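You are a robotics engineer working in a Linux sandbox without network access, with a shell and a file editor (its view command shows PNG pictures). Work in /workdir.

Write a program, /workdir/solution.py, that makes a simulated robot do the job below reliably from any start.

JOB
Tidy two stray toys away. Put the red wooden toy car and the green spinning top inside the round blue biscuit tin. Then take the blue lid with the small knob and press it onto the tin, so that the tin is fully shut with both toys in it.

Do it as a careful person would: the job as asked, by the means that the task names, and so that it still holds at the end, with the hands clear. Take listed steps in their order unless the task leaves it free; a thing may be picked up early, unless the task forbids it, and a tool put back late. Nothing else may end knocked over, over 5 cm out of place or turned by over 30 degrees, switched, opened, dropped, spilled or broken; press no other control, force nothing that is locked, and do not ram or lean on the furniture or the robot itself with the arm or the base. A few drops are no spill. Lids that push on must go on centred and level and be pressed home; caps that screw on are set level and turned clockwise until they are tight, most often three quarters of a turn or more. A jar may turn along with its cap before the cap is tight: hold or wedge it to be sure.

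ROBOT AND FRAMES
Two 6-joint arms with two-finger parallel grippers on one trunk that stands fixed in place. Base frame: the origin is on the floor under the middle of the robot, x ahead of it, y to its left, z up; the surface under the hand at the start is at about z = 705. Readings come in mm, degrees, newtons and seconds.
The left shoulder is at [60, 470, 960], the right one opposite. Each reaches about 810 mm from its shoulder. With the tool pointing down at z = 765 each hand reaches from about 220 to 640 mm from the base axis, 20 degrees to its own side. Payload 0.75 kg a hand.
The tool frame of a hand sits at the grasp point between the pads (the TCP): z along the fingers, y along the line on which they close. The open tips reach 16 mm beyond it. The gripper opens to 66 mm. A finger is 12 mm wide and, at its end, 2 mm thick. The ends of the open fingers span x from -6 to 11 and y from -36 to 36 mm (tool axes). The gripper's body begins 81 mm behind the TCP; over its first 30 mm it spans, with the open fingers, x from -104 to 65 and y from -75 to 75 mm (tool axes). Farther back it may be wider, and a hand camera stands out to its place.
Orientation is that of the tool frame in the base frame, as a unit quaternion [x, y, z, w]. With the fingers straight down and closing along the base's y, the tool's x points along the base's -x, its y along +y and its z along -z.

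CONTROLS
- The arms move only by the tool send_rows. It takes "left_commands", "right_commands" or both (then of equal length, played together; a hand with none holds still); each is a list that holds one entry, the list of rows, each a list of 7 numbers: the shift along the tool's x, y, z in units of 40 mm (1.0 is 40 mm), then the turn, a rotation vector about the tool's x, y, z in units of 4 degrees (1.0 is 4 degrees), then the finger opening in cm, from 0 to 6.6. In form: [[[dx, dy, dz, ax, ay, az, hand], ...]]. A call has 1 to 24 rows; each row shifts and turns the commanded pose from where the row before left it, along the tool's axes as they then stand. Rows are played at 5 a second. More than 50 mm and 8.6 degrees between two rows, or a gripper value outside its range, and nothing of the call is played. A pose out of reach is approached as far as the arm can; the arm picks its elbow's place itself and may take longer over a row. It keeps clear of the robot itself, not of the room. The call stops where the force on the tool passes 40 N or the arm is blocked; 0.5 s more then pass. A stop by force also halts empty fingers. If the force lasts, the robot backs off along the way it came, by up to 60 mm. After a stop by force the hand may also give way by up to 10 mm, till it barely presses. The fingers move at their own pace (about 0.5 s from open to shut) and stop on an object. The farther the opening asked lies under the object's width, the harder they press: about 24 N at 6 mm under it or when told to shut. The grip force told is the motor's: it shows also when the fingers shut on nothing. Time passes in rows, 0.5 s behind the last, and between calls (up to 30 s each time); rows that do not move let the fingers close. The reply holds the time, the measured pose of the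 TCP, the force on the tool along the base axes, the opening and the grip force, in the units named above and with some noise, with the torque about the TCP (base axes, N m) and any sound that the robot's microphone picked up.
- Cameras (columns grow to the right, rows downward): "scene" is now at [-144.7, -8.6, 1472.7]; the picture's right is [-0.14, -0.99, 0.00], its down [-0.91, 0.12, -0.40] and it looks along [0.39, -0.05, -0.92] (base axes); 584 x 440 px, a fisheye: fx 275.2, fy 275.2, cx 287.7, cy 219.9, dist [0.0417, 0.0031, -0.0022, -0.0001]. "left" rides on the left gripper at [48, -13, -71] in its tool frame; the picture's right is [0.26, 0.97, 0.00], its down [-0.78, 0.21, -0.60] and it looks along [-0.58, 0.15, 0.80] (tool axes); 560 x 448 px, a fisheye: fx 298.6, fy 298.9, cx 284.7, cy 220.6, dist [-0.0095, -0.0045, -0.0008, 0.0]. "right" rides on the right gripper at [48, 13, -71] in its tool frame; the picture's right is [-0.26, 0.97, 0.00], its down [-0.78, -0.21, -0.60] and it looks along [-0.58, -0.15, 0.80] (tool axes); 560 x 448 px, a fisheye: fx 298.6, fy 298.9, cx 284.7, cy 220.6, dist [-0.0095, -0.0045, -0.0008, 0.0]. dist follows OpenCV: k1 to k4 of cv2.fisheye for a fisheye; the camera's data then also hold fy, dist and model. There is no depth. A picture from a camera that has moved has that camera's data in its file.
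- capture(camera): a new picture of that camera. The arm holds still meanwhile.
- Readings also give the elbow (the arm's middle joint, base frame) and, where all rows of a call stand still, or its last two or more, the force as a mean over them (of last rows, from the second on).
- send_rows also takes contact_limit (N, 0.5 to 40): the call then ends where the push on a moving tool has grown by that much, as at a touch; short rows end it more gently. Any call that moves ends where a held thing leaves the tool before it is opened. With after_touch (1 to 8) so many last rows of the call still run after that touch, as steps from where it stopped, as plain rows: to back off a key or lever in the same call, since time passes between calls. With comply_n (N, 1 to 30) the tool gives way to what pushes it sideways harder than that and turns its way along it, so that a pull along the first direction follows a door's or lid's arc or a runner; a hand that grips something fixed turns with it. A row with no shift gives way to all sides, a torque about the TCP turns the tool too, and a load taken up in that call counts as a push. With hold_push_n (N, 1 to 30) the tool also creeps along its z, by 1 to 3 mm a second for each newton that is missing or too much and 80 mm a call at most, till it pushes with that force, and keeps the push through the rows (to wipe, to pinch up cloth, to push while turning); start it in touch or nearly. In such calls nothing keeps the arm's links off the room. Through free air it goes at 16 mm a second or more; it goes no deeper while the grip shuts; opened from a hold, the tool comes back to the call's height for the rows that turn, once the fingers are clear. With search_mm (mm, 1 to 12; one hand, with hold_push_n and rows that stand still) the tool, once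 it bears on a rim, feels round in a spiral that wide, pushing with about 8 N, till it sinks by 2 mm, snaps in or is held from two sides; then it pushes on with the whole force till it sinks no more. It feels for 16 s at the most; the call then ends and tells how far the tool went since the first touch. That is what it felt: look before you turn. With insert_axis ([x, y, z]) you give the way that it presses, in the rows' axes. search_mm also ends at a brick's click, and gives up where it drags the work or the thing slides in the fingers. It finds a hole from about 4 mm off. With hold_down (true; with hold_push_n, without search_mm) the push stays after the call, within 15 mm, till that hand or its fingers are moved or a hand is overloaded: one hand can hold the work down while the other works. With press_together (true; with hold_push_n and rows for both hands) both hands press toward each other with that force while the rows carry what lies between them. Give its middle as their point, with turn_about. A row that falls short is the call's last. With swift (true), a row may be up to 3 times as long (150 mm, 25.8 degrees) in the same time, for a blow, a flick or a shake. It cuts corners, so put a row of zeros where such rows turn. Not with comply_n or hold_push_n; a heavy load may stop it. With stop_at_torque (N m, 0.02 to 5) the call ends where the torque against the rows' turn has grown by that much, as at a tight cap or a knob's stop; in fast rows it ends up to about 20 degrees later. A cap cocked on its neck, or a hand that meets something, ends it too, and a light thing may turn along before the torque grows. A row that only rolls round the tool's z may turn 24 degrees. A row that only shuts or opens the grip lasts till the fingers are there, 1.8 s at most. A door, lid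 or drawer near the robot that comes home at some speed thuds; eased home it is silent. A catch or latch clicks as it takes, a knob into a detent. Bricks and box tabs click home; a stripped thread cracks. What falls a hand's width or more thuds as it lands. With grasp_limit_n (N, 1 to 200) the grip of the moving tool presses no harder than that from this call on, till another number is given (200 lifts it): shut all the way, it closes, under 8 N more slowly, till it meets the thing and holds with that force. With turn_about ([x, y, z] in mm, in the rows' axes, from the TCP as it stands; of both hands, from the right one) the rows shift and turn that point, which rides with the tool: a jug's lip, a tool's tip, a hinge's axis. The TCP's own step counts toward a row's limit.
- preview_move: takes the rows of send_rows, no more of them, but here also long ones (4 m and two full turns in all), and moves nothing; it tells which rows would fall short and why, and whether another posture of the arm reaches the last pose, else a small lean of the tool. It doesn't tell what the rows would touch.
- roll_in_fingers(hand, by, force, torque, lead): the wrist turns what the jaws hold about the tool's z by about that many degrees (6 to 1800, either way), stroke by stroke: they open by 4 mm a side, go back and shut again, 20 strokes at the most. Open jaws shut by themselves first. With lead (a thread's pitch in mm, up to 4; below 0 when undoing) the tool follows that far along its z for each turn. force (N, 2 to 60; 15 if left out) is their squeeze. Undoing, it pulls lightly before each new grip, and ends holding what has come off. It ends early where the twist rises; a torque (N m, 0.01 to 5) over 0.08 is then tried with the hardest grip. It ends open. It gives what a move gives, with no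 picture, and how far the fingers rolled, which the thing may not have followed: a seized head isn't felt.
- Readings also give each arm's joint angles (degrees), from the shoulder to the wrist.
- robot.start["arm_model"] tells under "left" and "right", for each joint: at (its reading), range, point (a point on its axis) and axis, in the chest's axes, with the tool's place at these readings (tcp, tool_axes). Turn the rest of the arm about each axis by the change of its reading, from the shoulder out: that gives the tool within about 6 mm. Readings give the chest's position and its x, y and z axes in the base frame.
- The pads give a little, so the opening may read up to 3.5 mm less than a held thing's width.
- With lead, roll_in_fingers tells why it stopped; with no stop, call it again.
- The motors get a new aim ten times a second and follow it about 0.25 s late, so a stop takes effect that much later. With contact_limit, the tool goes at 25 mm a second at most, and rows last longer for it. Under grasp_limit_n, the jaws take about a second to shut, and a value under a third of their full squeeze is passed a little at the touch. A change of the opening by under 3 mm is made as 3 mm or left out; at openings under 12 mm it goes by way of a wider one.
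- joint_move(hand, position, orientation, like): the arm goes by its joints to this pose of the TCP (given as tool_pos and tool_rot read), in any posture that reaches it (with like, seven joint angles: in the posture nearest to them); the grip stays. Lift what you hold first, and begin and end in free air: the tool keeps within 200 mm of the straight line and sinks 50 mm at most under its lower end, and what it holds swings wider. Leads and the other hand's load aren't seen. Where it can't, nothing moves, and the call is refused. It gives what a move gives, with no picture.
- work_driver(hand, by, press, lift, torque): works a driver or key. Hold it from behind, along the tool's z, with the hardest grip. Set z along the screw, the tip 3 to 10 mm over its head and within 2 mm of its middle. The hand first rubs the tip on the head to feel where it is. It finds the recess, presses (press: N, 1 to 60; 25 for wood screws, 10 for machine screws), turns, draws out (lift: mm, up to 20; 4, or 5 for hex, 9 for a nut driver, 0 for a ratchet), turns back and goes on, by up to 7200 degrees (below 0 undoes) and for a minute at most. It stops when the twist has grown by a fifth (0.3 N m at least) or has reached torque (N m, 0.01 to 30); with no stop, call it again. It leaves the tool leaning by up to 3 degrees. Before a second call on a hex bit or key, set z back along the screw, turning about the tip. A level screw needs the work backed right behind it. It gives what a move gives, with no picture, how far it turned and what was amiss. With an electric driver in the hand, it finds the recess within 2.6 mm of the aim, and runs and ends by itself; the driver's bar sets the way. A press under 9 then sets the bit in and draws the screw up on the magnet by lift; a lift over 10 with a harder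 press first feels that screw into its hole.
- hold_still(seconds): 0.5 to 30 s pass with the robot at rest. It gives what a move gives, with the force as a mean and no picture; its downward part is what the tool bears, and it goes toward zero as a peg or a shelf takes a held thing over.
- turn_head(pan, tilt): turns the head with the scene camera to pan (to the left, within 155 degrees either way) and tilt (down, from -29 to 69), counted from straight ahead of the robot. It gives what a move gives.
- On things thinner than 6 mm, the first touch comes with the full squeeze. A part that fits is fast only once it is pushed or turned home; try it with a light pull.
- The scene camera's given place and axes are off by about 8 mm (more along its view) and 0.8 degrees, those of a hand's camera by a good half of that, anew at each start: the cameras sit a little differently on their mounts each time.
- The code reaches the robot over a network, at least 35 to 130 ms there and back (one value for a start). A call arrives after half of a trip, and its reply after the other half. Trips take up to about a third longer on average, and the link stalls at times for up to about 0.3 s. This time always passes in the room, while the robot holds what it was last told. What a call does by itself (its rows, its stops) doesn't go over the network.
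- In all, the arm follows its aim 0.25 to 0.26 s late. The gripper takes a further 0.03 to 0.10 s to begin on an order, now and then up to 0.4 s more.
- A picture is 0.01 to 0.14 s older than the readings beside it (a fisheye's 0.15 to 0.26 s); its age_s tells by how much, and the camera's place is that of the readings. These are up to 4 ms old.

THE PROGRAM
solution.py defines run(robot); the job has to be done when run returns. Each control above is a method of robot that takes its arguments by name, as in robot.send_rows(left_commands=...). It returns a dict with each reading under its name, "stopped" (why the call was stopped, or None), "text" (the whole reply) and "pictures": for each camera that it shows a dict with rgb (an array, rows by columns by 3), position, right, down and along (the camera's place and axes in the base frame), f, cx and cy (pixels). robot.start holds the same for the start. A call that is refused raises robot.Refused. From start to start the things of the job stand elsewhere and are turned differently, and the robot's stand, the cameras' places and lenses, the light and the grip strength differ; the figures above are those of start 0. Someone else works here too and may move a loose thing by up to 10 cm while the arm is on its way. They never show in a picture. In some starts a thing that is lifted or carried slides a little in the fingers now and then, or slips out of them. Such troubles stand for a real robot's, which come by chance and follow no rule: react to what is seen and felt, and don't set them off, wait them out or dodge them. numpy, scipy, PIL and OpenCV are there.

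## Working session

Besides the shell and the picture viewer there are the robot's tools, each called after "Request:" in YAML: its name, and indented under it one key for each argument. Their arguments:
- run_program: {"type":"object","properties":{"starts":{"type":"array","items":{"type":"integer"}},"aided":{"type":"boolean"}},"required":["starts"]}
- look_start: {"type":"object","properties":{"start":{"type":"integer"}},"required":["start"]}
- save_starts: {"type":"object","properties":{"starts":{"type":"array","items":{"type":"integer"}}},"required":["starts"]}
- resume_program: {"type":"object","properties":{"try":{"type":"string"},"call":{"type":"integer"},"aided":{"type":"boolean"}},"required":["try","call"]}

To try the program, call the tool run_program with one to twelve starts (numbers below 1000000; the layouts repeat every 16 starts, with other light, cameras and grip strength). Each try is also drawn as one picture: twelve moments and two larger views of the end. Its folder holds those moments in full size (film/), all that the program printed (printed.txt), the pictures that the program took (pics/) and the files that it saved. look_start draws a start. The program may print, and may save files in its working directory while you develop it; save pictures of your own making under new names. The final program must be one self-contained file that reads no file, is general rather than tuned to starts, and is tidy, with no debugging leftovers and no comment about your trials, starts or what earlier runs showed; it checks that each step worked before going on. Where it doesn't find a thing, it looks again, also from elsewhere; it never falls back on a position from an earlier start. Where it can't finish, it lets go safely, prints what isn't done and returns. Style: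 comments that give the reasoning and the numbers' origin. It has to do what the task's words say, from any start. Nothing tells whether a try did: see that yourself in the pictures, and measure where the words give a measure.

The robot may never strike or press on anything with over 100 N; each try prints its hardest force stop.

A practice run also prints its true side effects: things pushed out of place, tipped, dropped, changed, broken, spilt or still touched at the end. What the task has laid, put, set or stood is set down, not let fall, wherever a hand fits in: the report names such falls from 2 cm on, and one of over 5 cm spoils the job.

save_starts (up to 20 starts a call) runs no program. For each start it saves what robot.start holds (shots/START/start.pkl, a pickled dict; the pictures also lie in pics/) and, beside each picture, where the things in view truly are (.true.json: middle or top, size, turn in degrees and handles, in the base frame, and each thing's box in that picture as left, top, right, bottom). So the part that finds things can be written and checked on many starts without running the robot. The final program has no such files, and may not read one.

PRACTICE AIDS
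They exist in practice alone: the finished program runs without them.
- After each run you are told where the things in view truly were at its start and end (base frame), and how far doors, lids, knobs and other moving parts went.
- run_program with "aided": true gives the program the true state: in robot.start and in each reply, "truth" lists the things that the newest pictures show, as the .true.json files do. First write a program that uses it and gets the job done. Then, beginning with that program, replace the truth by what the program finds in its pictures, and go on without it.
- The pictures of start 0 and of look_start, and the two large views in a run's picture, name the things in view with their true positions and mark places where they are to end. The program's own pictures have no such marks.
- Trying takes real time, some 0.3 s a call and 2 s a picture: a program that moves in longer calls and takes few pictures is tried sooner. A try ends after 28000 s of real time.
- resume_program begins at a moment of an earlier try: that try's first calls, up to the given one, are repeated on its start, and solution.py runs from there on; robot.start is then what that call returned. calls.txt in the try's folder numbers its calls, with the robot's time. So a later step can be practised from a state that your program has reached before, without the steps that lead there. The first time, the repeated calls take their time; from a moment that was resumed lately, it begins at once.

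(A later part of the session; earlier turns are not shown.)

```bash
cd /workdir && cat src/p2_vision.py
```

```text
# ---------------------------------------------------------------- models of the things
# All sizes were measured in calibrated close-up pictures.

TIN_RADIUS, TIN_HEIGHT = 98.5, 83.8
LID_RADIUS, LID_SKIRT, KNOB_WIDTH, KNOB_HEIGHT = 99.9, 13., 20., 34.
# The car's side outline (x toward its nose, z up), the half width of its body, and its wheels.
CAR_PROFILE = np.array([(-61.3, 9), (61.3, 9), (61.3, 26.5), (30.8, 35), (14.2, 59.5), (-30.2, 59.5),
                        (-48.8, 36), (-61.3, 30)])
CAR_HALF_WIDTH, WHEEL_X, WHEEL_RADIUS, WHEEL_OUTSIDE = 18.8, 36., 16., 31.
# The top's two green parts as (radius, distance along its axis from the middle of the white band).
TOP_CONE = np.array([(24, 2.2), (21.2, 7), (16, 15), (8.3, 23), (0, 31.3)])
TOP_STEM = np.array([(0, -41.7), (4.1, -41.7), (4.1, -12), (21, -5.5), (24, -2.2)])
TOP_RADIUS, TOP_TILT, TOP_HEIGHT = 25., 29.5 * DEG, 22.5
# Sections through a finger: z, least and greatest x, thickness from its pad outward (tool axes).
FINGER = np.array([(-81, -24, 24, 31), (-54, -30, 31, 31), (-39, -24, 25, 28), (-24, -18, 18, 22),
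                   (-4, -11, 14, 12), (16, -4, 9, 3)], float)
# Three straight edges of a finger that its hand's camera sees in outline, and the way out of it.
FINGER_EDGES = [((-1.7, -.1, 15.8), (7.6, -.1, 15.8), (0, -1, 1)),
                ((-1.7, -.1, 15.8), (-18.2, 4.5, -30), (-1, -1, 0)),
                ((7.6, 3.4, 15.8), (15.3, 17.6, -20), (1, 1, 0))]


class Shape:
    """A solid as samples of its edges, in rows of point, tangent, two face normals and way out.

    An edge is in outline where just one of its faces is turned to the eye. solid(X) tells what
    fills the points X: 0 nothing, 1 the thing's own tint, 2 another colour. rests are the poses,
    over the surface under it, in which the thing can lie. skin are points all over its surface.
    """

    def __init__(self, tint, edges, solid, skin=(), rests=(Pose(),)):
        self.tint, self.edges, self.solid, self.rests = tint, np.vstack(edges), solid, rests
        self.skin = np.vstack([np.zeros((0, 3)), *skin])
        points = self.edges[:, :3]
        self.middle = (points.min(0) + points.max(0)) / 2
        self.radius = np.linalg.norm(points - self.middle, axis=1).max()

    def outline(self, eye):
        sight = eye - self.edges[:, :3]
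        first, second = ((sight * self.edges[:, k:k + 3]).sum(1) > 0 for k in (6, 9))
        return self.edges[first != second]


def circle(radius, z, step=6.):
    angle = np.linspace(0, 2 * np.pi, int(2 * np.pi * radius / step) + 1, endpoint=False)
    return np.c_[radius * np.cos(angle), radius * np.sin(angle), 0 * angle + z]


def straight_edge(a, b, first, second, out, step=3.):
    a, b = np.array(a, float), np.array(b, float)
    count = max(1, round(np.linalg.norm(b - a) / step))
    return np.array([[*(a + (b - a) * (k + .5) / count), *unit(b - a), *first, *second, *out]
                     for k in range(count)])


def turned_edges(profile, around):
    """Edges of a body of revolution about z. An end off the axis is a border of its paint."""
    angle = np.arange(around) * 2 * np.pi / around
    half = np.pi / around

    def ring(v, shift=0.):
        return np.c_[v[0] * np.cos(angle + shift), v[0] * np.sin(angle + shift), 0 * angle + v[1]]

    profile = np.array(profile, float)
    along = unit(np.diff(profile, axis=0))
    normal = np.c_[along[:, 1], -along[:, 0]]
    tangent, rows = ring((1, 0), np.pi / 2), []
    for k, (a, b) in enumerate(zip(profile, profile[1:])):
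        if k and along[k] @ normal[k - 1] < 0:      # only convex corners can be in outline
            rows.append(np.hstack([ring(a), tangent, ring(normal[k - 1]), ring(normal[k]),
                                   ring(normal[k - 1] + normal[k])])[::max(1, int(20 / a[0]))])
        count = max(1, round(np.linalg.norm(b - a) / 3)) if a[1] != b[1] else 0
        for j in range(count):
            rows.append(np.hstack([ring(a + (b - a) * (j + .5) / count), ring(along[k]),
                                   ring(normal[k], -half), ring(normal[k], half), ring(normal[k])]))
    for k, way in ((0, -1), (-1, 1)):
        if profile[k, 0] > 0:
            rows.append(np.hstack([ring(profile[k]), tangent, ring(normal[k]), 0 * tangent,
                                   ring(way * along[k])]))
    return rows


def tin_shape():
    def solid(X):
        r = np.hypot(X[..., 0], X[..., 1])
        return (r < TIN_RADIUS - 1) & (r > TIN_RADIUS - 6) & (X[..., 2] < TIN_HEIGHT - 1)
    profile = [(0, 0), (TIN_RADIUS, 0), (TIN_RADIUS, TIN_HEIGHT), (0, TIN_HEIGHT)]
    skin = [circle(TIN_RADIUS - 1, TIN_HEIGHT + 1), *(circle(TIN_RADIUS - 1, z, 12) for z in (15, 50))]
    return Shape('blue', turned_edges(profile, 160), solid, skin)


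def lid_shape():
    def solid(X):
        return ((np.hypot(X[..., 0], X[..., 1]) < LID_RADIUS - 1)
                & (abs(X[..., 2] - LID_SKIRT / 2) < LID_SKIRT / 2 - 1))
    profile = [(0, 0), (LID_RADIUS, 0), (LID_RADIUS, LID_SKIRT), (0, LID_SKIRT)]
    skin = [circle(LID_RADIUS, 0, 12), circle(LID_RADIUS, LID_SKIRT, 12), circle(60, LID_SKIRT, 20),
            circle(KNOB_WIDTH / 2, KNOB_HEIGHT)]
    return Shape('blue', turned_edges(profile, 160), solid, skin)


def car_shape():
    corners = np.insert(CAR_PROFILE, 1, 0, axis=1)
    along = unit(np.roll(corners, -1, 0) - corners)
    normal = np.c_[along[:, 2], along[:, 1], -along[:, 0]]
    across, rows = np.array([0., 1, 0]), []
    for k, a in enumerate(corners):
        b = corners[(k + 1) % len(corners)]
        for side in (across, -across):
            rows.append(straight_edge(a + CAR_HALF_WIDTH * side, b + CAR_HALF_WIDTH * side,
                                      normal[k], side, normal[k] + side))
        if along[k] @ normal[k - 1] < 0:
            rows.append(straight_edge(a - CAR_HALF_WIDTH * across, a + CAR_HALF_WIDTH * across,
                                      normal[k - 1], normal[k], normal[k - 1] + normal[k]))
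    roof = CAR_PROFILE[:1:-1]

    def solid(X):
        x, y, z = X[..., 0], abs(X[..., 1]), X[..., 2]
        body = ((y < CAR_HALF_WIDTH) & (z > CAR_PROFILE[0, 1])
                & (z < np.interp(x, roof[:, 0], roof[:, 1], left=-1, right=-1)))
        wheel = ((y < WHEEL_OUTSIDE) & (y > CAR_HALF_WIDTH)
                 & (np.hypot(abs(x) - WHEEL_X, z - WHEEL_RADIUS) < WHEEL_RADIUS))
        return body + 2 * wheel
    rests = (Pose(), Pose((0, 0, WHEEL_OUTSIDE), rot_x(90 * DEG)),
             Pose((0, 0, WHEEL_OUTSIDE), rot_x(-90 * DEG)),
             Pose((0, 0, CAR_PROFILE[:, 1].max()), rot_x(180 * DEG)))
    wheels = [circle(WHEEL_RADIUS, y, 8)[:, [0, 2, 1]] + (x, 0, WHEEL_RADIUS)
              for x in (-WHEEL_X, WHEEL_X) for y in (-WHEEL_OUTSIDE, WHEEL_OUTSIDE)]
    return Shape('red', rows, solid, [np.vstack(rows)[::3, :3], *wheels], rests)


def top_shape():
    profile = np.vstack([TOP_STEM[1:], TOP_CONE])

    def solid(X):
        z = X[..., 2]
        inside = np.hypot(X[..., 0], X[..., 1]) < np.interp(z, profile[:, 1], profile[:, 0], 0, 0)
        return inside * (1 + (abs(z) < TOP_CONE[0, 1]))
    # It lies on its rim and its stem, or on the flank of its cone.
    rests = (Pose((0, 0, TOP_HEIGHT), rot_y(TOP_TILT - 90 * DEG)),
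             Pose((0, 0, 21.5), rot_y(-121 * DEG)))
    return Shape('green', turned_edges(TOP_CONE, 48) + turned_edges(TOP_STEM, 48), solid,
                 [circle(r, z) for r, z in (*profile, (4.1, -27), (TOP_RADIUS, 0))], rests)


def fingers_shape(opening):
    rows = []
    for sign in (1, -1):
        for a, b, out in FINGER_EDGES:
            a, b, out = (np.array(v) * (1, sign, 1) for v in (a, b, out))
            pad = (0, sign * opening / 2, 0)
            rows.append(straight_edge(a + pad, b + pad, (1, 0, 0), (0, 0, 0), out, 1.5))

    def solid(X):       # grown by 3 mm: it masks what the fingers may hide
        x, y, z = X[..., 0], abs(X[..., 1]) - opening / 2, X[..., 2]
        low, high, thick = (np.interp(z, FINGER[:, 0], FINGER[:, k]) for k in (1, 2, 3))
        return (z < 19) & (x > low - 3) & (x < high + 3) & (y > -3) & (y < thick + 3)
    return Shape('dark', rows, solid)


TIN, LID, CAR, TOP = tin_shape(), lid_shape(), car_shape(), top_shape()
LEAST_AREA = {CAR: 1500, TOP: 350}      # mm^2 of its colour: about a quarter of what a toy shows


class Thing:
    """A shape at a pose; score (0 to 1) is the part of its outline that a picture bore out."""

    def __init__(self, shape, pose, score=0.):
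        self.shape, self.pose, self.score = shape, pose, score

    @property
    def p(self):
        return self.pose.p

    @property
    def middle(self):
        return self.pose.to_world(self.shape.middle)

    @property
    def skin(self):
        return self.pose.to_world(self.shape.skin)

    def solid(self, X):
        return self.shape.solid(self.pose.to_local(X))


# ---------------------------------------------------------------- pictures

class View:
    """A picture with its camera, and its colours as they compare with those of the table."""

    def __init__(self, picture, side=None, q=None, opening=None):
        self.side, self.q = side, q
        self.told = Pose(picture['position'], Rotation.from_matrix(
            np.array([picture['right'], picture['down'], picture['along']], float).T).as_matrix())
        self.focal = np.array([picture['f'], picture.get('fy', picture['f'])])
        self.centre = np.array([picture['cx'], picture['cy']])
        self.lens = np.r_[picture.get('dist', np.zeros(4))[::-1], 1]
        self.fingers = Thing(fingers_shape(opening), Pose()) if side else None
        self.mount = forward(side, q).inverse() @ self.told if side else self.told
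        self.correct(np.zeros(12))

        # Light and colour cast vary, so all colours are divided by that of the yellowish wood.
        rgb = np.asarray(picture['rgb'], np.float32)
        r, g, b = rgb.transpose(2, 0, 1)
        wood = (b < .8 * g) & (r > .85 * g) & (r < 1.5 * g) & (g > 25)
        r, g, b = (rgb / (np.median(rgb[wood], axis=0) if wood.any() else (150, 130, 70))
                   ).transpose(2, 0, 1)
        # Each tint is nought on wood in any shade; red and green are nought on grey and white too.
        red = .86 * r - g + .14 * b
        self.tints = {'red': red, 'green': -red, 'blue': b - g, 'dark': -g}
        self.light = cv2.blur((r + g) / 2, (3, 3))
        self.hues = {k: cv2.blur(v, (3, 3)) / (self.light + .1) for k, v in self.tints.items()}
        self.wood = np.float32((abs(self.hues['red']) < .2) & (self.hues['blue'] < .28)
                               & (self.light > .25))

    def correct(self, errors):
        """Set the camera where it truly is, given six joint offsets and its error on the mount."""
        self.camera = self.mount.moved(errors[6:9], errors[9:] * DEG)
        if self.side:
            self.fingers.pose = forward(self.side, self.q + errors[:6] * DEG)
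            self.camera = self.fingers.pose @ self.camera

    def tinted(self, toy):
        """The car's red hue is 0.5 to 0.8, the top's green one 0.2 to 0.5; blue paint has some too."""
        least = .35 if toy is CAR else .15
        return np.uint8((self.hues[toy.tint] > least) & (self.hues['blue'] < .6))

    def pixels(self, X):
        local = self.camera.to_local(X)
        across = np.maximum(np.hypot(local[..., 0], local[..., 1]), 1e-9)
        angle = np.arctan2(across, local[..., 2])
        stretch = angle * np.polyval(self.lens, angle ** 2) / across
        return local[..., :2] * stretch[..., None] * self.focal + self.centre

    def rays(self, uv):
        m = (np.asarray(uv, float) - self.centre) / self.focal
        angle = bent = np.maximum(np.linalg.norm(m, axis=-1, keepdims=True), 1e-9)
        for _ in range(6):
            angle = bent / np.polyval(self.lens, angle ** 2)
        return np.concatenate([m * np.sin(angle) / bent, np.cos(angle)], -1) @ self.camera.R.T

    def at_height(self, uv, z):
        ray = self.rays(uv)
        return self.camera.p + ray * (z - self.camera.p[2]) / np.minimum(ray[..., 2:], -1e-3)

    def in_frame(self, uv):
        """Inside the picture and short of the fisheye's black corners."""
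        size = np.array(self.light.shape[::-1])
        return (((uv > 2) & (uv < size - 3)).all(-1)
                & (np.linalg.norm(uv - size / 2, axis=-1) < .55 * size[0]))

    @staticmethod
    def sample(image, uv):
        return map_coordinates(image, [uv[..., 1], uv[..., 0]], np.float32, order=1, mode='nearest')

    def behind(self, X, thing):
        back = unit(self.camera.p - X)[:, None]
        return thing.solid(X[:, None] + back * np.arange(8, 260, 4.)[:, None]).any(1)

    def visible(self, X, others=()):
        """Whether the points X are in the picture, and not behind the fingers or other things."""
        seen = self.in_frame(self.pixels(X))
        for thing in others:
            seen &= ~self.behind(X, thing)
        if self.fingers:
            near = unit(X - self.camera.p)[:, None] * np.arange(15, 130, 3.)[:, None]
            seen &= ~self.fingers.solid(self.camera.p + near).any(1)
        return seen


# ---------------------------------------------------------------- fitting outlines

def find_edges(view, thing, reach, others=(), least=.5):
    """Look across the thing's expected outline, reach pixels each way, for its true edge.

    Gives the outline's points (thing's frame), the edge pixels found, the outline's normals in
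    the picture and the number of points that ought to show (this least part of the outline).
    """
    edges = thing.shape.outline(thing.pose.to_local(view.camera.p))
    X = thing.pose.to_world(edges[:, :3])
    tangent, out = edges[:, 3:6] @ thing.pose.R.T, edges[:, 12:] @ thing.pose.R.T
    if thing is view.fingers:
        bare = seen = view.in_frame(view.pixels(X))
    else:
        bare = ~view.behind(X + .7 * unit(out), thing)
        seen = bare & view.visible(X, others)
    points, X, tangent, out = edges[seen, :3], X[seen], tangent[seen], out[seen]
    uv = view.pixels(X)
    along = unit(view.pixels(X + .1 * tangent) - uv)
    normal = np.c_[along[:, 1], -along[:, 0]]
    normal *= np.sign(((view.pixels(X + .1 * out) - uv) * normal).sum(1))[:, None]

    tint = thing.shape.tint
    offsets = np.arange(-reach - 3, reach + 3.1, .5)
    line = uv[:, None] + normal[:, None] * offsets[:, None]
    profile = sum(view.sample(view.tints[tint], line + k * along[:, None]) for k in (-1, 0, 1)) / 3
    drop = -gaussian_filter1d(profile, 2, axis=1, order=1)
    inside, outside = line - 2.5 * normal[:, None], line + 2.5 * normal[:, None]
    if tint == 'dark':                  # the fingers are told only from the wood
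        plausible = (view.sample(view.wood, outside) > .5) & (
            view.sample(view.light, inside) < .75 * view.sample(view.light, outside))
    else:
        hue = view.sample(view.hues[tint], inside)
        plausible = (hue > .13) & (view.sample(view.hues[tint], outside) < .65 * hue)
    merit = drop * plausible / (1 + (offsets / reach) ** 2)
    merit[:, 1:-1] *= (drop[:, 1:-1] >= drop[:, :-2]) & (drop[:, 1:-1] >= drop[:, 2:])
    row, peak = np.arange(len(uv)), 6 + merit[:, 6:-6].argmax(1)
    before, best, after = (drop[row, peak + k] for k in (-1, 0, 1))
    fine = np.clip(.5 * (after - before) / np.maximum(2 * best - before - after, 1e-9), -1, 1)
    found = uv + normal * (offsets[peak] + .5 * fine)[:, None]
    good = (merit[row, peak] > .004) & view.in_frame(found)
    return points[good], found[good], normal[good], max(len(uv), least * bare.sum(), 1)


def misses(view, pose, edges):
    """How far, in pixels, the outline at this pose lies outside the edges that were found."""
    points, found, normal, _ = edges
    return ((view.pixels(pose.to_world(points)) - found) * normal).sum(1)


# How far a thing may be from where it was expected: x, y, z in mm, then turns in degrees.
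RESTING = np.array([40, 40, 2, .5, .5, 40])     # on its surface, seen by a calibrated camera
UNTURNED = np.array([40, 40, 2, .5, .5, .5])    # the same, once a good view has shown its turn
ROUGH = np.array([40, 40, 12, 3, 3, 40])        # before the calibration
PROPPED = np.array([40, 40, 20, 15, 15, 40])    # resting on something else
LOOSE = np.array([6, 6, 6, 8, 8, 8])            # in the fingers


def fit(views, thing, slack=RESTING, reaches=(10, 6, 3, 2), others=(), least=.5):
    """The thing moved so that its outline lies on the edges in these views."""
    def placed(x):
        turn = x[3:] * DEG
        if thing.shape is not CAR:      # a round thing's spin would pass for shrinking: leave it out
            turn = turn_between(thing.pose.R[:, 2], rot_exp(turn) @ thing.pose.R[:, 2])
        return Thing(thing.shape, thing.pose.moved(x[:3], turn))

    def residuals(x):
        pose = placed(x).pose
        return np.concatenate([misses(v, pose, e) for v, e in zip(views, edges)])

    x = np.zeros(6)
    for reach in reaches:
        edges = [find_edges(v, placed(x), reach, others, least) for v in views]
        x = robust_solve(residuals, x, slack, 1., reach / 4, 2)
    score = (abs(residuals(x)) < 1.5).sum() / sum(e[3] for e in edges)
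    return Thing(thing.shape, thing.pose.moved(x[:3], x[3:] * DEG), score)


# ---------------------------------------------------------------- searching a picture

def find_round(view, shape, floor=TABLE, near=None, within=160., slack=RESTING, others=()):
    """The tin or the lid, standing at the height floor; None if the picture doesn't show it.

    The picture is mapped onto the plane of the thing's upper face. There the lid is a blue disc
    and the tin's mouth a metal-grey one; the best matches of such a disc are fitted.
    """
    radius, height = (TIN_RADIUS, TIN_HEIGHT) if shape is TIN else (LID_RADIUS, LID_SKIRT)
    step = 6.
    x, y = np.meshgrid(np.arange(60, 860, step), np.arange(-720, 720, step), indexing='ij')
    plane = np.stack([x, y, 0 * x + floor + height], -1)
    uv = view.pixels(plane)
    blue, light = view.sample(view.hues['blue'], uv), view.sample(view.light, uv)
    # The blue hue is 0.3 to 0.8 on bare metal and 1.0 to 1.7 on the paint.
    match = (blue > .25) & (blue < .9) & (light > .15) if shape is TIN else blue > .9
    match[match] = view.visible(plane[match], others)
    r = step * np.hypot(*np.ogrid[-22:23, -22:23])
    disc, ring = r < radius - 5, (r > radius + 5) & (r < radius + 30)
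    merit = cv2.filter2D(np.float32(match), -1, np.float32(disc / disc.sum() - ring / ring.sum()),
                         borderType=cv2.BORDER_CONSTANT)
    merit[(x < 160) | (x > 760)] = 0
    if near is not None:
        merit[flat_distance(plane, near) > within] = 0
    best = None
    for _ in range(3):
        peak = np.unravel_index(merit.argmax(), merit.shape)
        if merit[peak] < .28:
            break
        merit[flat_distance(plane, plane[peak]) < 80] = 0
        wide = view.focal[0] * 25 / np.linalg.norm(plane[peak] - view.camera.p)     # 25 mm
        thing = fit([view], Thing(shape, Pose(plane[peak] - height * UP)), slack,
                    (round(wide), round(wide * .7), round(wide * .4) + 1, 4, 2), others)
        face = thing.pose.to_world(shape.edges[::5, :3] * (.6, .6, 0) + height * UP)
        hue = view.sample(view.hues['blue'], view.pixels(face[view.visible(face, others)]))
        painted = (hue > .9).sum() > len(hue) / 2
        if painted == (shape is LID) and thing.score > (best.score if best else .5):
            best = thing
    return best


def stencil(view, thing, uv):
    """For a grid of pixels: 1 where the thing's own tint would show, -1 in a margin round that."""
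    depth = np.linalg.norm(thing.middle - view.camera.p) + np.linspace(-1, 1, 48) * thing.shape.radius
    filled = thing.solid(view.camera.p + view.rays(uv)[..., None, :] * depth[:, None])
    drawn = np.float32(np.take_along_axis(filled, (filled > 0).argmax(-1)[..., None], -1)[..., 0] == 1)
    return 2 * drawn - cv2.dilate(drawn, np.ones((5, 5), np.uint8))


def white_band(view, thing, others):
    """The part of the top's band that shows pale; this tells it from green blocks and rings."""
    out = unit(circle(TOP_RADIUS, 0, 2)) @ thing.pose.R.T
    X = thing.p + TOP_RADIUS * out
    facing = ((out * unit(view.camera.p - X)).sum(1) > .4) & view.visible(X + out, others)
    uv = view.pixels(X[facing])
    green, blue = view.sample(view.hues['green'], uv), view.sample(view.hues['blue'], uv)
    return ((green < .25) & (blue > .1) & (blue < .7)).sum() / max(len(uv), 12)


def window(view, shape, spot):
    """A grid of pixels round a spot, twice as wide as a toy there."""
    scale = np.linalg.norm(spot - view.camera.p) / view.focal[0]        # mm per pixel
    grid = np.arange(-29, 30) * shape.radius / 14 / scale
    return view.pixels(spot) + np.stack(np.meshgrid(grid, grid), -1)


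def fit_toy(view, toy, slack, others):
    """As fit, but scored mostly by how it covers the patch of its colour: gloss hides many edges."""
    wide = max(2, round(6 * view.focal[0] / np.linalg.norm(toy.middle - view.camera.p)))    # 6 mm
    toy = fit([view], toy, slack, (wide, wide, max(2, wide // 2), max(2, wide // 4), 2), others)
    uv = window(view, toy.shape, toy.middle)
    kernel = stencil(view, toy, uv)
    uv, inner = uv[kernel != 0], kernel[kernel != 0] > 0
    seen = view.visible(view.at_height(uv, toy.middle[2]), others)
    patch = view.sample(view.tinted(toy.shape), uv) > .5
    glare = (view.sample(view.light, uv) > .8) & (view.sample(view.hues['blue'], uv) > .15) & ~patch
    hit, missed = (seen & inner & patch).sum(), ((seen & (inner != patch)) * (1 - .6 * glare)).sum()
    overlap = hit / max(hit + missed, .6 * inner.sum(), 1)
    toy.score = (2 * overlap + toy.score) / 3
    return toy


def match_toy(view, shape, spot, floor, slack, others):
    """The toy as it best explains the tinted pixels round a spot, with its score.

    Stencils of the toy, turned every way, are slid over the picture; the best are fitted.
    """
    uv = window(view, shape, spot)
    under = view.at_height(uv, spot[2]).reshape(-1, 3)
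    patch = view.sample(view.tinted(shape), uv) > .5
    image = np.float32((2 * patch - 1) * view.visible(under, others).reshape(patch.shape))
    best = Thing(shape, Pose())
    for rest in shape.rests:
        guesses = [Thing(shape, Pose(floor * UP, rot_z(yaw * DEG)) @ rest) for yaw in range(0, 360, 30)]
        for toy in guesses:
            toy.pose.p[:2] += (spot - toy.middle)[:2]
            kernel = stencil(view, toy, uv[11:-11, 11:-11])
            merit = cv2.filter2D(image, -1, kernel / abs(kernel).sum(), borderType=cv2.BORDER_CONSTANT)
            toy.pose.p += under[merit.argmax()] - spot
            toy.score = merit.max()
        for toy in sorted(guesses, key=lambda guess: -guess.score)[:4]:
            if toy.score < .4:
                break
            toy = fit_toy(view, toy, slack, others)
            toy.score -= .03 * (rest is not shape.rests[0])
            if shape is TOP:
                toy.score *= .6 + .4 * min(1, 1.5 * white_band(view, toy, others))
            best = max(best, toy, key=lambda t: t.score)
        if best.score > .85:
            break
    return best


def find_toy(view, shape, floor=TABLE, near=None, within=160., slack=RESTING, others=()):
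    """The car or the top, lying at the height floor; None if the picture doesn't show it."""
    _, _, stats, middles = cv2.connectedComponentsWithStats(view.tinted(shape))
    best = None
    for count, middle in zip(stats[1:, cv2.CC_STAT_AREA], middles[1:]):
        spot = view.at_height(middle, floor + 25)
        area = count * (np.linalg.norm(spot - view.camera.p) / view.focal[0]) ** 2
        big_enough = count > 25 and 1 < area / LEAST_AREA[shape] < 20
        on_table = 180 < spot[0] < 720 and abs(spot[1]) < 620
        if big_enough and on_table and (near is None or flat_distance(spot, near) < within):
            thing = match_toy(view, shape, spot, floor, slack, others)
            if thing.score > (best.score if best else .7):
                best = thing
    return best


def find(view, shape, **where):
    """Any of the four things; None if the picture doesn't show it."""
    search = find_toy if shape in (CAR, TOP) else find_round
    found = [search(view, shape, **where)]
    if shape is not TIN and view.side and not (found[0] and found[0].score > .8):
        # It may have fallen onto or against something. So loose a fit has to be a better one.
        for height in (35, 78) if shape is LID else (10,):
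            thing = search(view, shape, TABLE + height, **{**where, 'slack': PROPPED})
            if thing and thing.score > (found[0].score + .05 if found[0] else .77):
                found.append(thing)
    return max(filter(None, found), key=lambda thing: thing.score, default=None)


def find_held(views, thing, tool):
    """A thing in the fingers, in which it may have slid along the pads or swung between them."""
    best = Thing(thing.shape, thing.pose)
    for slide, swing in sorted(product((0, 10, 20), (0, -15, 15, -35, 35)), key=lambda c: c[0] + abs(c[1])):
        guess = tool @ Pose((0, 0, slide), rot_y(swing * DEG)) @ tool.inverse() @ thing.pose
        found = fit(views, Thing(thing.shape, guess), LOOSE, (24, 16, 10, 6, 3, 2), least=.25)
        best = max(best, found, key=lambda t: t.score)
        if best.score > .6:
            break
    return best


def patch_in_tin(view, shape, tin):
    """The middle of a toy's colour in the tin, seen from above; None if there is too little."""
    steps = np.arange(-96, 97, 2.)
    X = np.array([(x, y, 25) for x in steps for y in steps if np.hypot(x, y) < TIN_RADIUS - 8]) + tin.p
    X = X[view.visible(X, [tin])]
    X = X[view.sample(view.tinted(shape), view.pixels(X)) > .5]
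    return X.mean(0) if 4 * len(X) > LEAST_AREA[shape] else None
```

Request:
run_program:
  starts: [110,113,115,111,118,120]
  aided: true

```text
start 110: the program ran to its end; ended at 286 s after 188 calls; force stops 0; side effects: none; picture: runs/018_start110/film.png
truly, at the start (base frame, mm): toy car middle [343.0, 103.0, 736.0], turned 127.0 degrees; biscuit tin middle [330.0, -80.0, 747.0], turned -90.0 degrees; spinning top middle [518.0, 11.0, 728.0], turned 2.0 degrees; rear wheels of the red toy car middle [365.0, 74.0, 721.0], turned to 0.0 degrees (shut 0.0, open 360.0); front wheels of the red toy car middle [321.0, 132.0, 721.0], turned to 0.0 degrees (shut 0.0, open 360.0); blue stacking ring middle [585.0, -70.0, 714.0], turned -90.0 degrees; lid middle [400.0, -300.0, 722.0], turned -90.0 degrees; left birch drawer middle [381.0, 144.0, 591.0], slid to 0.0 (shut 0.0, open 304.0); green stacking ring middle [665.0, -15.0, 714.0], turned -90.0 degrees
truly, at the end (base frame, mm): biscuit tin middle [326.0, -82.0, 747.0], turned -90.0 degrees; rear wheels of the blue toy car middle [360.0, -538.0, 721.0], turned to 0.0 degrees (shut 0.0, open 360.0); toy car middle [360.0, -574.0, 736.0], turned -90.0 degrees; front wheels of the blue toy car middle [360.0, -610.0, 721.0], turned to 0.0 degrees (shut 0.0, open 360.0); glockenspiel mallet middle [512.0, -470.0, 713.0], turned -90.0 degrees; toy glockenspiel middle [600.0, -470.0, 718.0], turned -90.0 degrees; lid middle [326.0, -82.0, 793.0], turned -60.0 degrees; green hexagon block middle [608.0, -299.0, 724.0], turned -39.0 degrees; middle birch drawer middle [381.0, -278.0, 591.0], slid to 0.0 (shut 0.0, open 304.0); sponge middle [535.0, -685.0, 721.0]
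truly, parts that move: rear wheels of the red toy car turns from 0 (shut) to 360 (open) degrees: 0 at the start, -0.7 to 377.4 on the way, 377.4 at the end; front wheels of the red toy car turns from 0 (shut) to 360 (open) degrees: 0 at the start, -1.1 to 99.9 on the way, 99.9 at the end; left birch drawer slides from 0 (shut) to 304 (open) mm: 0 at the start, 0 to 0 on the way, 0 at the end; rear wheels of the blue toy car turns from 0 (shut) to 360 (open) degrees: 0 at the start, 0 to 0 on the way, 0 at the end; front wheels of the blue toy car turns from 0 (shut) to 360 (open) degrees: 0 at the start, 0 to 0 on the way, 0 at the end; middle birch drawer slides from 0 (shut) to 304 (open) mm: 0 at the start, 0 to 0 on the way, 0 at the end; shape sorter lid turns from 0 (shut) to 115 (open) degrees: -0 at the start, -0 to -0 on the way, -0 at the end
[177] !!  snap
[184] end [-0. -0.5 72.] [0.4 -1.] 0.77 True TRUE [0. 0. 46.] tilt 0

start 113: the program ran to its end; ended at 469 s after 307 calls; force stops 0; side effects: none; picture: runs/018_start113/film.png
truly, at the start (base frame, mm): toy car middle [438.0, 84.0, 736.0], turned 165.0 degrees; biscuit tin middle [330.0, -80.0, 747.0], turned -90.0 degrees; spinning top middle [483.0, -77.0, 728.0], turned 167.0 degrees; front wheels of the red toy car middle [403.0, 93.0, 721.0], turned to -0.0 degrees (shut 0.0, open 360.0); rear wheels of the red toy car middle [473.0, 75.0, 721.0], turned to -0.0 degrees (shut 0.0, open 360.0); lid middle [400.0, -300.0, 722.0], turned -90.0 degrees; blue stacking ring middle [585.0, -70.0, 714.0], turned -90.0 degrees; green hexagon block middle [608.0, -299.0, 724.0], turned -39.0 degrees; rear wheels of the blue toy car middle [360.0, -538.0, 721.0], turned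 to 0.0 degrees (shut 0.0, open 360.0); glockenspiel mallet middle [512.0, -470.0, 713.0], turned -90.0 degrees; toy car middle [360.0, -574.0, 736.0], turned -90.0 degrees; yellow triangle block middle [635.0, -243.0, 724.0], turned -56.0 degrees; blue cylinder block middle [608.0, -193.0, 724.0], turned -73.0 degrees; toy glockenspiel middle [600.0, -470.0, 718.0], turned -90.0 degrees; green stacking ring middle [665.0, -15.0, 714.0], turned -90.0 degrees; red cube block middle [630.0, -140.0, 721.0], turned -90.0 degrees
truly, at the end (base frame, mm): biscuit tin middle [331.0, -80.0, 747.0], turned -90.0 degrees; rear wheels of the blue toy car middle [360.0, -538.0, 721.0], turned to 0.0 degrees (shut 0.0, open 360.0); toy car middle [360.0, -574.0, 736.0], turned -90.0 degrees; front wheels of the blue toy car middle [360.0, -610.0, 721.0], turned to 0.0 degrees (shut 0.0, open 360.0); glockenspiel mallet middle [512.0, -470.0, 713.0], turned -90.0 degrees; toy glockenspiel middle [600.0, -470.0, 718.0], turned -90.0 degrees; lid middle [331.0, -80.0, 793.0], turned -60.0 degrees; green hexagon block middle [608.0, -299.0, 724.0], turned -39.0 degrees; sponge middle [535.0, -685.0, 721.0]; middle birch drawer middle [381.0, -278.0, 591.0], slid to 0.0 (shut 0.0, open 304.0)
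truly, parts that move: front wheels of the red toy car turns from 0 (shut) to 360 (open) degrees: -0 at the start, -0.6 to 261.7 on the way, 261.5 at the end; rear wheels of the red toy car turns from 0 (shut) to 360 (open) degrees: -0 at the start, -168.9 to 2.3 on the way, -168.9 at the end; rear wheels of the blue toy car turns from 0 (shut) to 360 (open) degrees: 0 at the start, 0 to 0 on the way, 0 at the end; front wheels of the blue toy car turns from 0 (shut) to 360 (open) degrees: 0 at the start, 0 to 0 on the way, 0 at the end; shape sorter lid turns from 0 (shut) to 115 (open) degrees: -0 at the start, -0 to -0 on the way, -0 at the end; middle birch drawer slides from 0 (shut) to 304 (open) mm: 0 at the start, 0 to 0 on the way, 0 at the end; left birch drawer slides from 0 (shut) to 304 (open) mm: 0 at the start, 0 to 0 on the way, 0 at the end
[47] !! stopped in row 6 (left hand): the held thing left the tool; the commanded pose is now the measured one
Trying again: stopped in row 6 (left hand): the held thing left the tool; the commanded pose is now the measur
[73] !! stopped in row 6 (left hand): the held thing left the tool; the commanded pose is now the measured one
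Trying again: stopped in row 6 (left hand): the held thing left the tool; the commanded pose is now the measur
[99] !! stopped in row 5 (left hand): the held thing left the tool; the commanded pose is now the measured one
Trying again: stopped in row 5 (left hand): the held thing left the tool; the commanded pose is now the measur
[157] !! stopped in row 4 (right hand): the held thing left the tool; the commanded pose is now the measured o
Trying again: stopped in row 4 (right hand): the held thing left the tool; the commanded pose is now the measu
[235] !!  snap
[244] end [1.4 -1.4 75.5] [2. -2.7] 0.63 True TRUE [1. 0. 47.] tilt 0
[257] !!  pop
[295] !!  snap
[303] end [0.9 -0.2 71.7] [1. -0.5] 0.76 True TRUE [0. 0. 46.] tilt 0

start 115: the program ran to its end; ended at 275 s after 173 calls; force stops 0; side effects: none; picture: runs/018_start115/film.png
truly, at the start (base frame, mm): toy car middle [455.0, 175.0, 736.0], turned -8.0 degrees; biscuit tin middle [330.0, -130.0, 747.0], turned -90.0 degrees; spinning top middle [520.0, -12.0, 728.0], turned 119.0 degrees; rear wheels of the red toy car middle [419.0, 180.0, 721.0], turned to 0.0 degrees (shut 0.0, open 360.0); front wheels of the red toy car middle [491.0, 170.0, 721.0], turned to 0.0 degrees (shut 0.0, open 360.0); lid middle [400.0, -350.0, 722.0], turned -90.0 degrees; blue cylinder block middle [608.0, -243.0, 724.0], turned -73.0 degrees; blue stacking ring middle [585.0, -120.0, 714.0], turned -90.0 degrees; green hexagon block middle [608.0, -349.0, 724.0], turned -39.0 degrees; red cube block middle [630.0, -190.0, 721.0], turned -90.0 degrees; yellow triangle block middle [635.0, -293.0, 724.0], turned -56.0 degrees; green stacking ring middle [665.0, -65.0, 714.0], turned -90.0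 degrees
truly, at the end (base frame, mm): biscuit tin middle [331.0, -130.0, 747.0], turned -90.0 degrees; rear wheels of the blue toy car middle [360.0, -588.0, 721.0], turned to 0.0 degrees (shut 0.0, open 360.0); toy car middle [360.0, -624.0, 736.0], turned -90.0 degrees; front wheels of the blue toy car middle [360.0, -660.0, 721.0], turned to 0.0 degrees (shut 0.0, open 360.0); lid middle [331.0, -130.0, 794.0], turned -57.0 degrees; glockenspiel mallet middle [512.0, -520.0, 713.0], turned -90.0 degrees; toy glockenspiel middle [600.0, -520.0, 718.0], turned -90.0 degrees; green hexagon block middle [608.0, -349.0, 724.0], turned -39.0 degrees; middle birch drawer middle [381.0, -328.0, 591.0], slid to 0.0 (shut 0.0, open 304.0); yellow triangle block middle [635.0, -293.0, 724.0], turned -56.0 degrees; blue cylinder block middle [608.0, -243.0, 724.0], turned -73.0 degrees
truly, parts that move: rear wheels of the red toy car turns from 0 (shut) to 360 (open) degrees: 0 at the start, 0 to 548.7 on the way, 541.5 at the end; front wheels of the red toy car turns from 0 (shut) to 360 (open) degrees: 0 at the start, 0 to 582.8 on the way, 582.8 at the end; rear wheels of the blue toy car turns from 0 (shut) to 360 (open) degrees: 0 at the start, 0 to 0 on the way, 0 at the end; front wheels of the blue toy car turns from 0 (shut) to 360 (open) degrees: 0 at the start, 0 to 0 on the way, 0 at the end; middle birch drawer slides from 0 (shut) to 304 (open) mm: 0 at the start, 0 to 0 on the way, 0 at the end; top grey drawer slides from 0 (shut) to 296 (open) mm: 0 at the start, 0 to 0 on the way, 0 at the end; shape sorter lid turns from 0 (shut) to 115 (open) degrees: -0 at the start, -0 to -0 on the way, -0 at the end; left birch drawer slides from 0 (shut) to 304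 (open) mm: 0 at the start, 0 to 0 on the way, 0 at the end
Trying again: the red car is not where it was.
[158] !!  snap
[169] end [1.6 -1. 72.9] [1. -1.] 0.71 True TRUE [0. 0. 47.] tilt 0

start 111: the program ran to its end; ended at 236 s after 155 calls; force stops 0; side effects: none; picture: runs/018_start111/film.png
truly, at the start (base frame, mm): toy car middle [317.0, 154.0, 736.0], turned 147.0 degrees; biscuit tin middle [327.0, -69.0, 747.0], turned 84.0 degrees; spinning top middle [501.0, -60.0, 728.0], turned -158.0 degrees; rear wheels of the red toy car middle [347.0, 134.0, 721.0], turned to 0.0 degrees (shut 0.0, open 360.0); front wheels of the red toy car middle [287.0, 174.0, 721.0], turned to 0.0 degrees (shut 0.0, open 360.0); lid middle [400.0, -300.0, 722.0], turned -90.0 degrees; green hexagon block middle [608.0, -299.0, 724.0], turned -39.0 degrees; blue cylinder block middle [608.0, -193.0, 724.0], turned -73.0 degrees; yellow triangle block middle [635.0, -243.0, 724.0], turned -56.0 degrees; rear wheels of the blue toy car middle [360.0, -538.0, 721.0], turned to 0.0 degrees (shut 0.0, open 360.0); glockenspiel mallet middle [512.0, -470.0, 713.0], turned -90.0 degrees; toy car middle [360.0, -574.0, 736.0], turned -90.0 degrees; blue stacking ring middle [585.0, -70.0, 714.0], turned -90.0 degrees; toy glockenspiel middle [600.0, -470.0, 718.0], turned -90.0 degrees
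truly, at the end (base frame, mm): biscuit tin middle [328.0, -69.0, 747.0], turned 84.0 degrees; rear wheels of the blue toy car middle [360.0, -538.0, 721.0], turned to 0.0 degrees (shut 0.0, open 360.0); toy car middle [360.0, -574.0, 736.0], turned -90.0 degrees; front wheels of the blue toy car middle [360.0, -610.0, 721.0], turned to 0.0 degrees (shut 0.0, open 360.0); glockenspiel mallet middle [512.0, -470.0, 713.0], turned -90.0 degrees; toy glockenspiel middle [600.0, -470.0, 718.0], turned -90.0 degrees; lid middle [328.0, -69.0, 794.0], turned -60.0 degrees; green hexagon block middle [608.0, -299.0, 724.0], turned -39.0 degrees; sponge middle [535.0, -685.0, 721.0]; middle birch drawer middle [381.0, -278.0, 591.0], slid to 0.0 (shut 0.0, open 304.0)
truly, parts that move: rear wheels of the red toy car turns from 0 (shut) to 360 (open) degrees: 0 at the start, -9.5 to 4.4 on the way, -9.3 at the end; front wheels of the red toy car turns from 0 (shut) to 360 (open) degrees: 0 at the start, -0.2 to 7.2 on the way, 7.2 at the end; rear wheels of the blue toy car turns from 0 (shut) to 360 (open) degrees: 0 at the start, 0 to 0 on the way, 0 at the end; front wheels of the blue toy car turns from 0 (shut) to 360 (open) degrees: 0 at the start, 0 to 0 on the way, 0 at the end; middle birch drawer slides from 0 (shut) to 304 (open) mm: 0 at the start, 0 to 0 on the way, 0 at the end; left birch drawer slides from 0 (shut) to 304 (open) mm: 0 at the start, 0 to 0 on the way, 0 at the end; shape sorter lid turns from 0 (shut) to 115 (open) degrees: -0 at the start, -0 to -0 on the way, -0 at the end
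[138] !!  snap
[151] end [-0. 0. 72.4] [-0.2 -0.2] 0.78 True TRUE [0. 0. 47.] tilt 0

start 118: the program ran to its end; ended at 247 s after 153 calls; force stops 0; side effects: none; picture: runs/018_start118/film.png
truly, at the start (base frame, mm): toy car middle [345.0, 43.0, 736.0], turned -33.0 degrees; biscuit tin middle [330.0, -130.0, 747.0], turned -90.0 degrees; spinning top middle [500.0, -80.0, 728.0], turned -74.0 degrees; front wheels of the red toy car middle [375.0, 23.0, 721.0], turned to -0.0 degrees (shut 0.0, open 360.0); rear wheels of the red toy car middle [315.0, 63.0, 721.0], turned to -0.0 degrees (shut 0.0, open 360.0); lid middle [400.0, -350.0, 722.0], turned -90.0 degrees; blue stacking ring middle [585.0, -120.0, 714.0], turned -90.0 degrees; green stacking ring middle [665.0, -65.0, 714.0], turned -90.0 degrees; rear wheels of the blue toy car middle [360.0, -588.0, 721.0], turned to 0.0 degrees (shut 0.0, open 360.0); green hexagon block middle [608.0, -349.0, 724.0], turned -39.0 degrees; toy car middle [360.0, -624.0, 736.0], turned -90.0 degrees; blue cylinder block middle [608.0, -243.0, 724.0], turned -73.0 degrees; yellow triangle block middle [635.0, -293.0, 724.0], turned -56.0 degrees; glockenspiel mallet middle [512.0, -520.0, 713.0], turned -90.0 degrees; red cube block middle [630.0, -190.0, 721.0], turned -90.0 degrees
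truly, at the end (base frame, mm): biscuit tin middle [330.0, -130.0, 747.0], turned -90.0 degrees; rear wheels of the blue toy car middle [360.0, -588.0, 721.0], turned to 0.0 degrees (shut 0.0, open 360.0); toy car middle [360.0, -624.0, 736.0], turned -90.0 degrees; lid middle [331.0, -130.0, 794.0], turned -58.0 degrees; front wheels of the blue toy car middle [360.0, -660.0, 721.0], turned to 0.0 degrees (shut 0.0, open 360.0); glockenspiel mallet middle [512.0, -520.0, 713.0], turned -90.0 degrees; green hexagon block middle [608.0, -349.0, 724.0], turned -39.0 degrees; toy glockenspiel middle [600.0, -520.0, 718.0], turned -90.0 degrees; middle birch drawer middle [381.0, -328.0, 591.0], slid to 0.0 (shut 0.0, open 304.0); yellow triangle block middle [635.0, -293.0, 724.0], turned -56.0 degrees; blue cylinder block middle [608.0, -243.0, 724.0], turned -73.0 degrees
truly, parts that move: front wheels of the red toy car turns from 0 (shut) to 360 (open) degrees: -0 at the start, -0.4 to 0.7 on the way, 0.7 at the end; rear wheels of the red toy car turns from 0 (shut) to 360 (open) degrees: -0 at the start, -2.6 to -0 on the way, -2 at the end; rear wheels of the blue toy car turns from 0 (shut) to 360 (open) degrees: 0 at the start, 0 to 0 on the way, 0 at the end; front wheels of the blue toy car turns from 0 (shut) to 360 (open) degrees: 0 at the start, 0 to 0 on the way, 0 at the end; middle birch drawer slides from 0 (shut) to 304 (open) mm: 0 at the start, 0 to 0 on the way, 0 at the end; top grey drawer slides from 0 (shut) to 296 (open) mm: 0 at the start, 0 to 0 on the way, 0 at the end; shape sorter lid turns from 0 (shut) to 115 (open) degrees: -0 at the start, -0 to -0 on the way, -0 at the end; left birch drawer slides from 0 (shut) to 304 (open) mm: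 0 at the start, 0 to 0 on the way, 0 at the end
[136] !!  snap
[149] end [0.3 -1.6 72.8] [-0.1 -1.] 0.73 True TRUE [1. 0. 47.] tilt 0

start 120: the program ran to its end; ended at 322 s after 206 calls; force stops 0; side effects: none; picture: runs/018_start120/film.png
truly, at the start (base frame, mm): toy car middle [362.0, 228.0, 736.0], turned -120.0 degrees; biscuit tin middle [381.0, -5.0, 747.0], turned 91.0 degrees; spinning top middle [524.0, 37.0, 728.0], turned -98.0 degrees; front wheels of the red toy car middle [344.0, 197.0, 721.0], turned to 0.0 degrees (shut 0.0, open 360.0); rear wheels of the red toy car middle [380.0, 259.0, 721.0], turned to 0.0 degrees (shut 0.0, open 360.0); lid middle [450.0, -250.0, 722.0], turned -90.0 degrees
truly, at the end (base frame, mm): biscuit tin middle [380.0, -6.0, 747.0], turned 91.0 degrees; toy car middle [410.0, -524.0, 736.0], turned -90.0 degrees; rear wheels of the blue toy car middle [410.0, -488.0, 721.0], turned to 0.0 degrees (shut 0.0, open 360.0); front wheels of the blue toy car middle [410.0, -560.0, 721.0], turned to 0.0 degrees (shut 0.0, open 360.0); glockenspiel mallet middle [562.0, -420.0, 713.0], turned -90.0 degrees; sponge middle [585.0, -635.0, 721.0]; toy glockenspiel middle [650.0, -420.0, 718.0], turned -90.0 degrees
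truly, parts that move: front wheels of the red toy car turns from 0 (shut) to 360 (open) degrees: 0 at the start, 0 to 465.3 on the way, 464.6 at the end; rear wheels of the red toy car turns from 0 (shut) to 360 (open) degrees: 0 at the start, 0 to 232.2 on the way, 204.7 at the end; rear wheels of the blue toy car turns from 0 (shut) to 360 (open) degrees: 0 at the start, 0 to 0 on the way, 0 at the end; front wheels of the blue toy car turns from 0 (shut) to 360 (open) degrees: 0 at the start, 0 to 0 on the way, 0 at the end; middle birch drawer slides from 0 (shut) to 304 (open) mm: 0 at the start, 0 to 0 on the way, 0 at the end; left birch drawer slides from 0 (shut) to 304 (open) mm: 0 at the start, 0 to 0 on the way, 0 at the end; shape sorter lid turns from 0 (shut) to 115 (open) degrees: -0 at the start, -0 to -0 on the way, -0 at the end
Trying again: the red car is not where it was.
[62] !! stopped in row 6 (left hand): the held thing left the tool; the commanded pose is now the measured one
Trying again: stopped in row 6 (left hand): the held thing left the tool; the commanded pose is now the measur
[194] !!  snap
[202] end [-1. -1. 70.5] [-0.1 -0.2] 0.76 True TRUE [0. 0. 45.] tilt 0
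```

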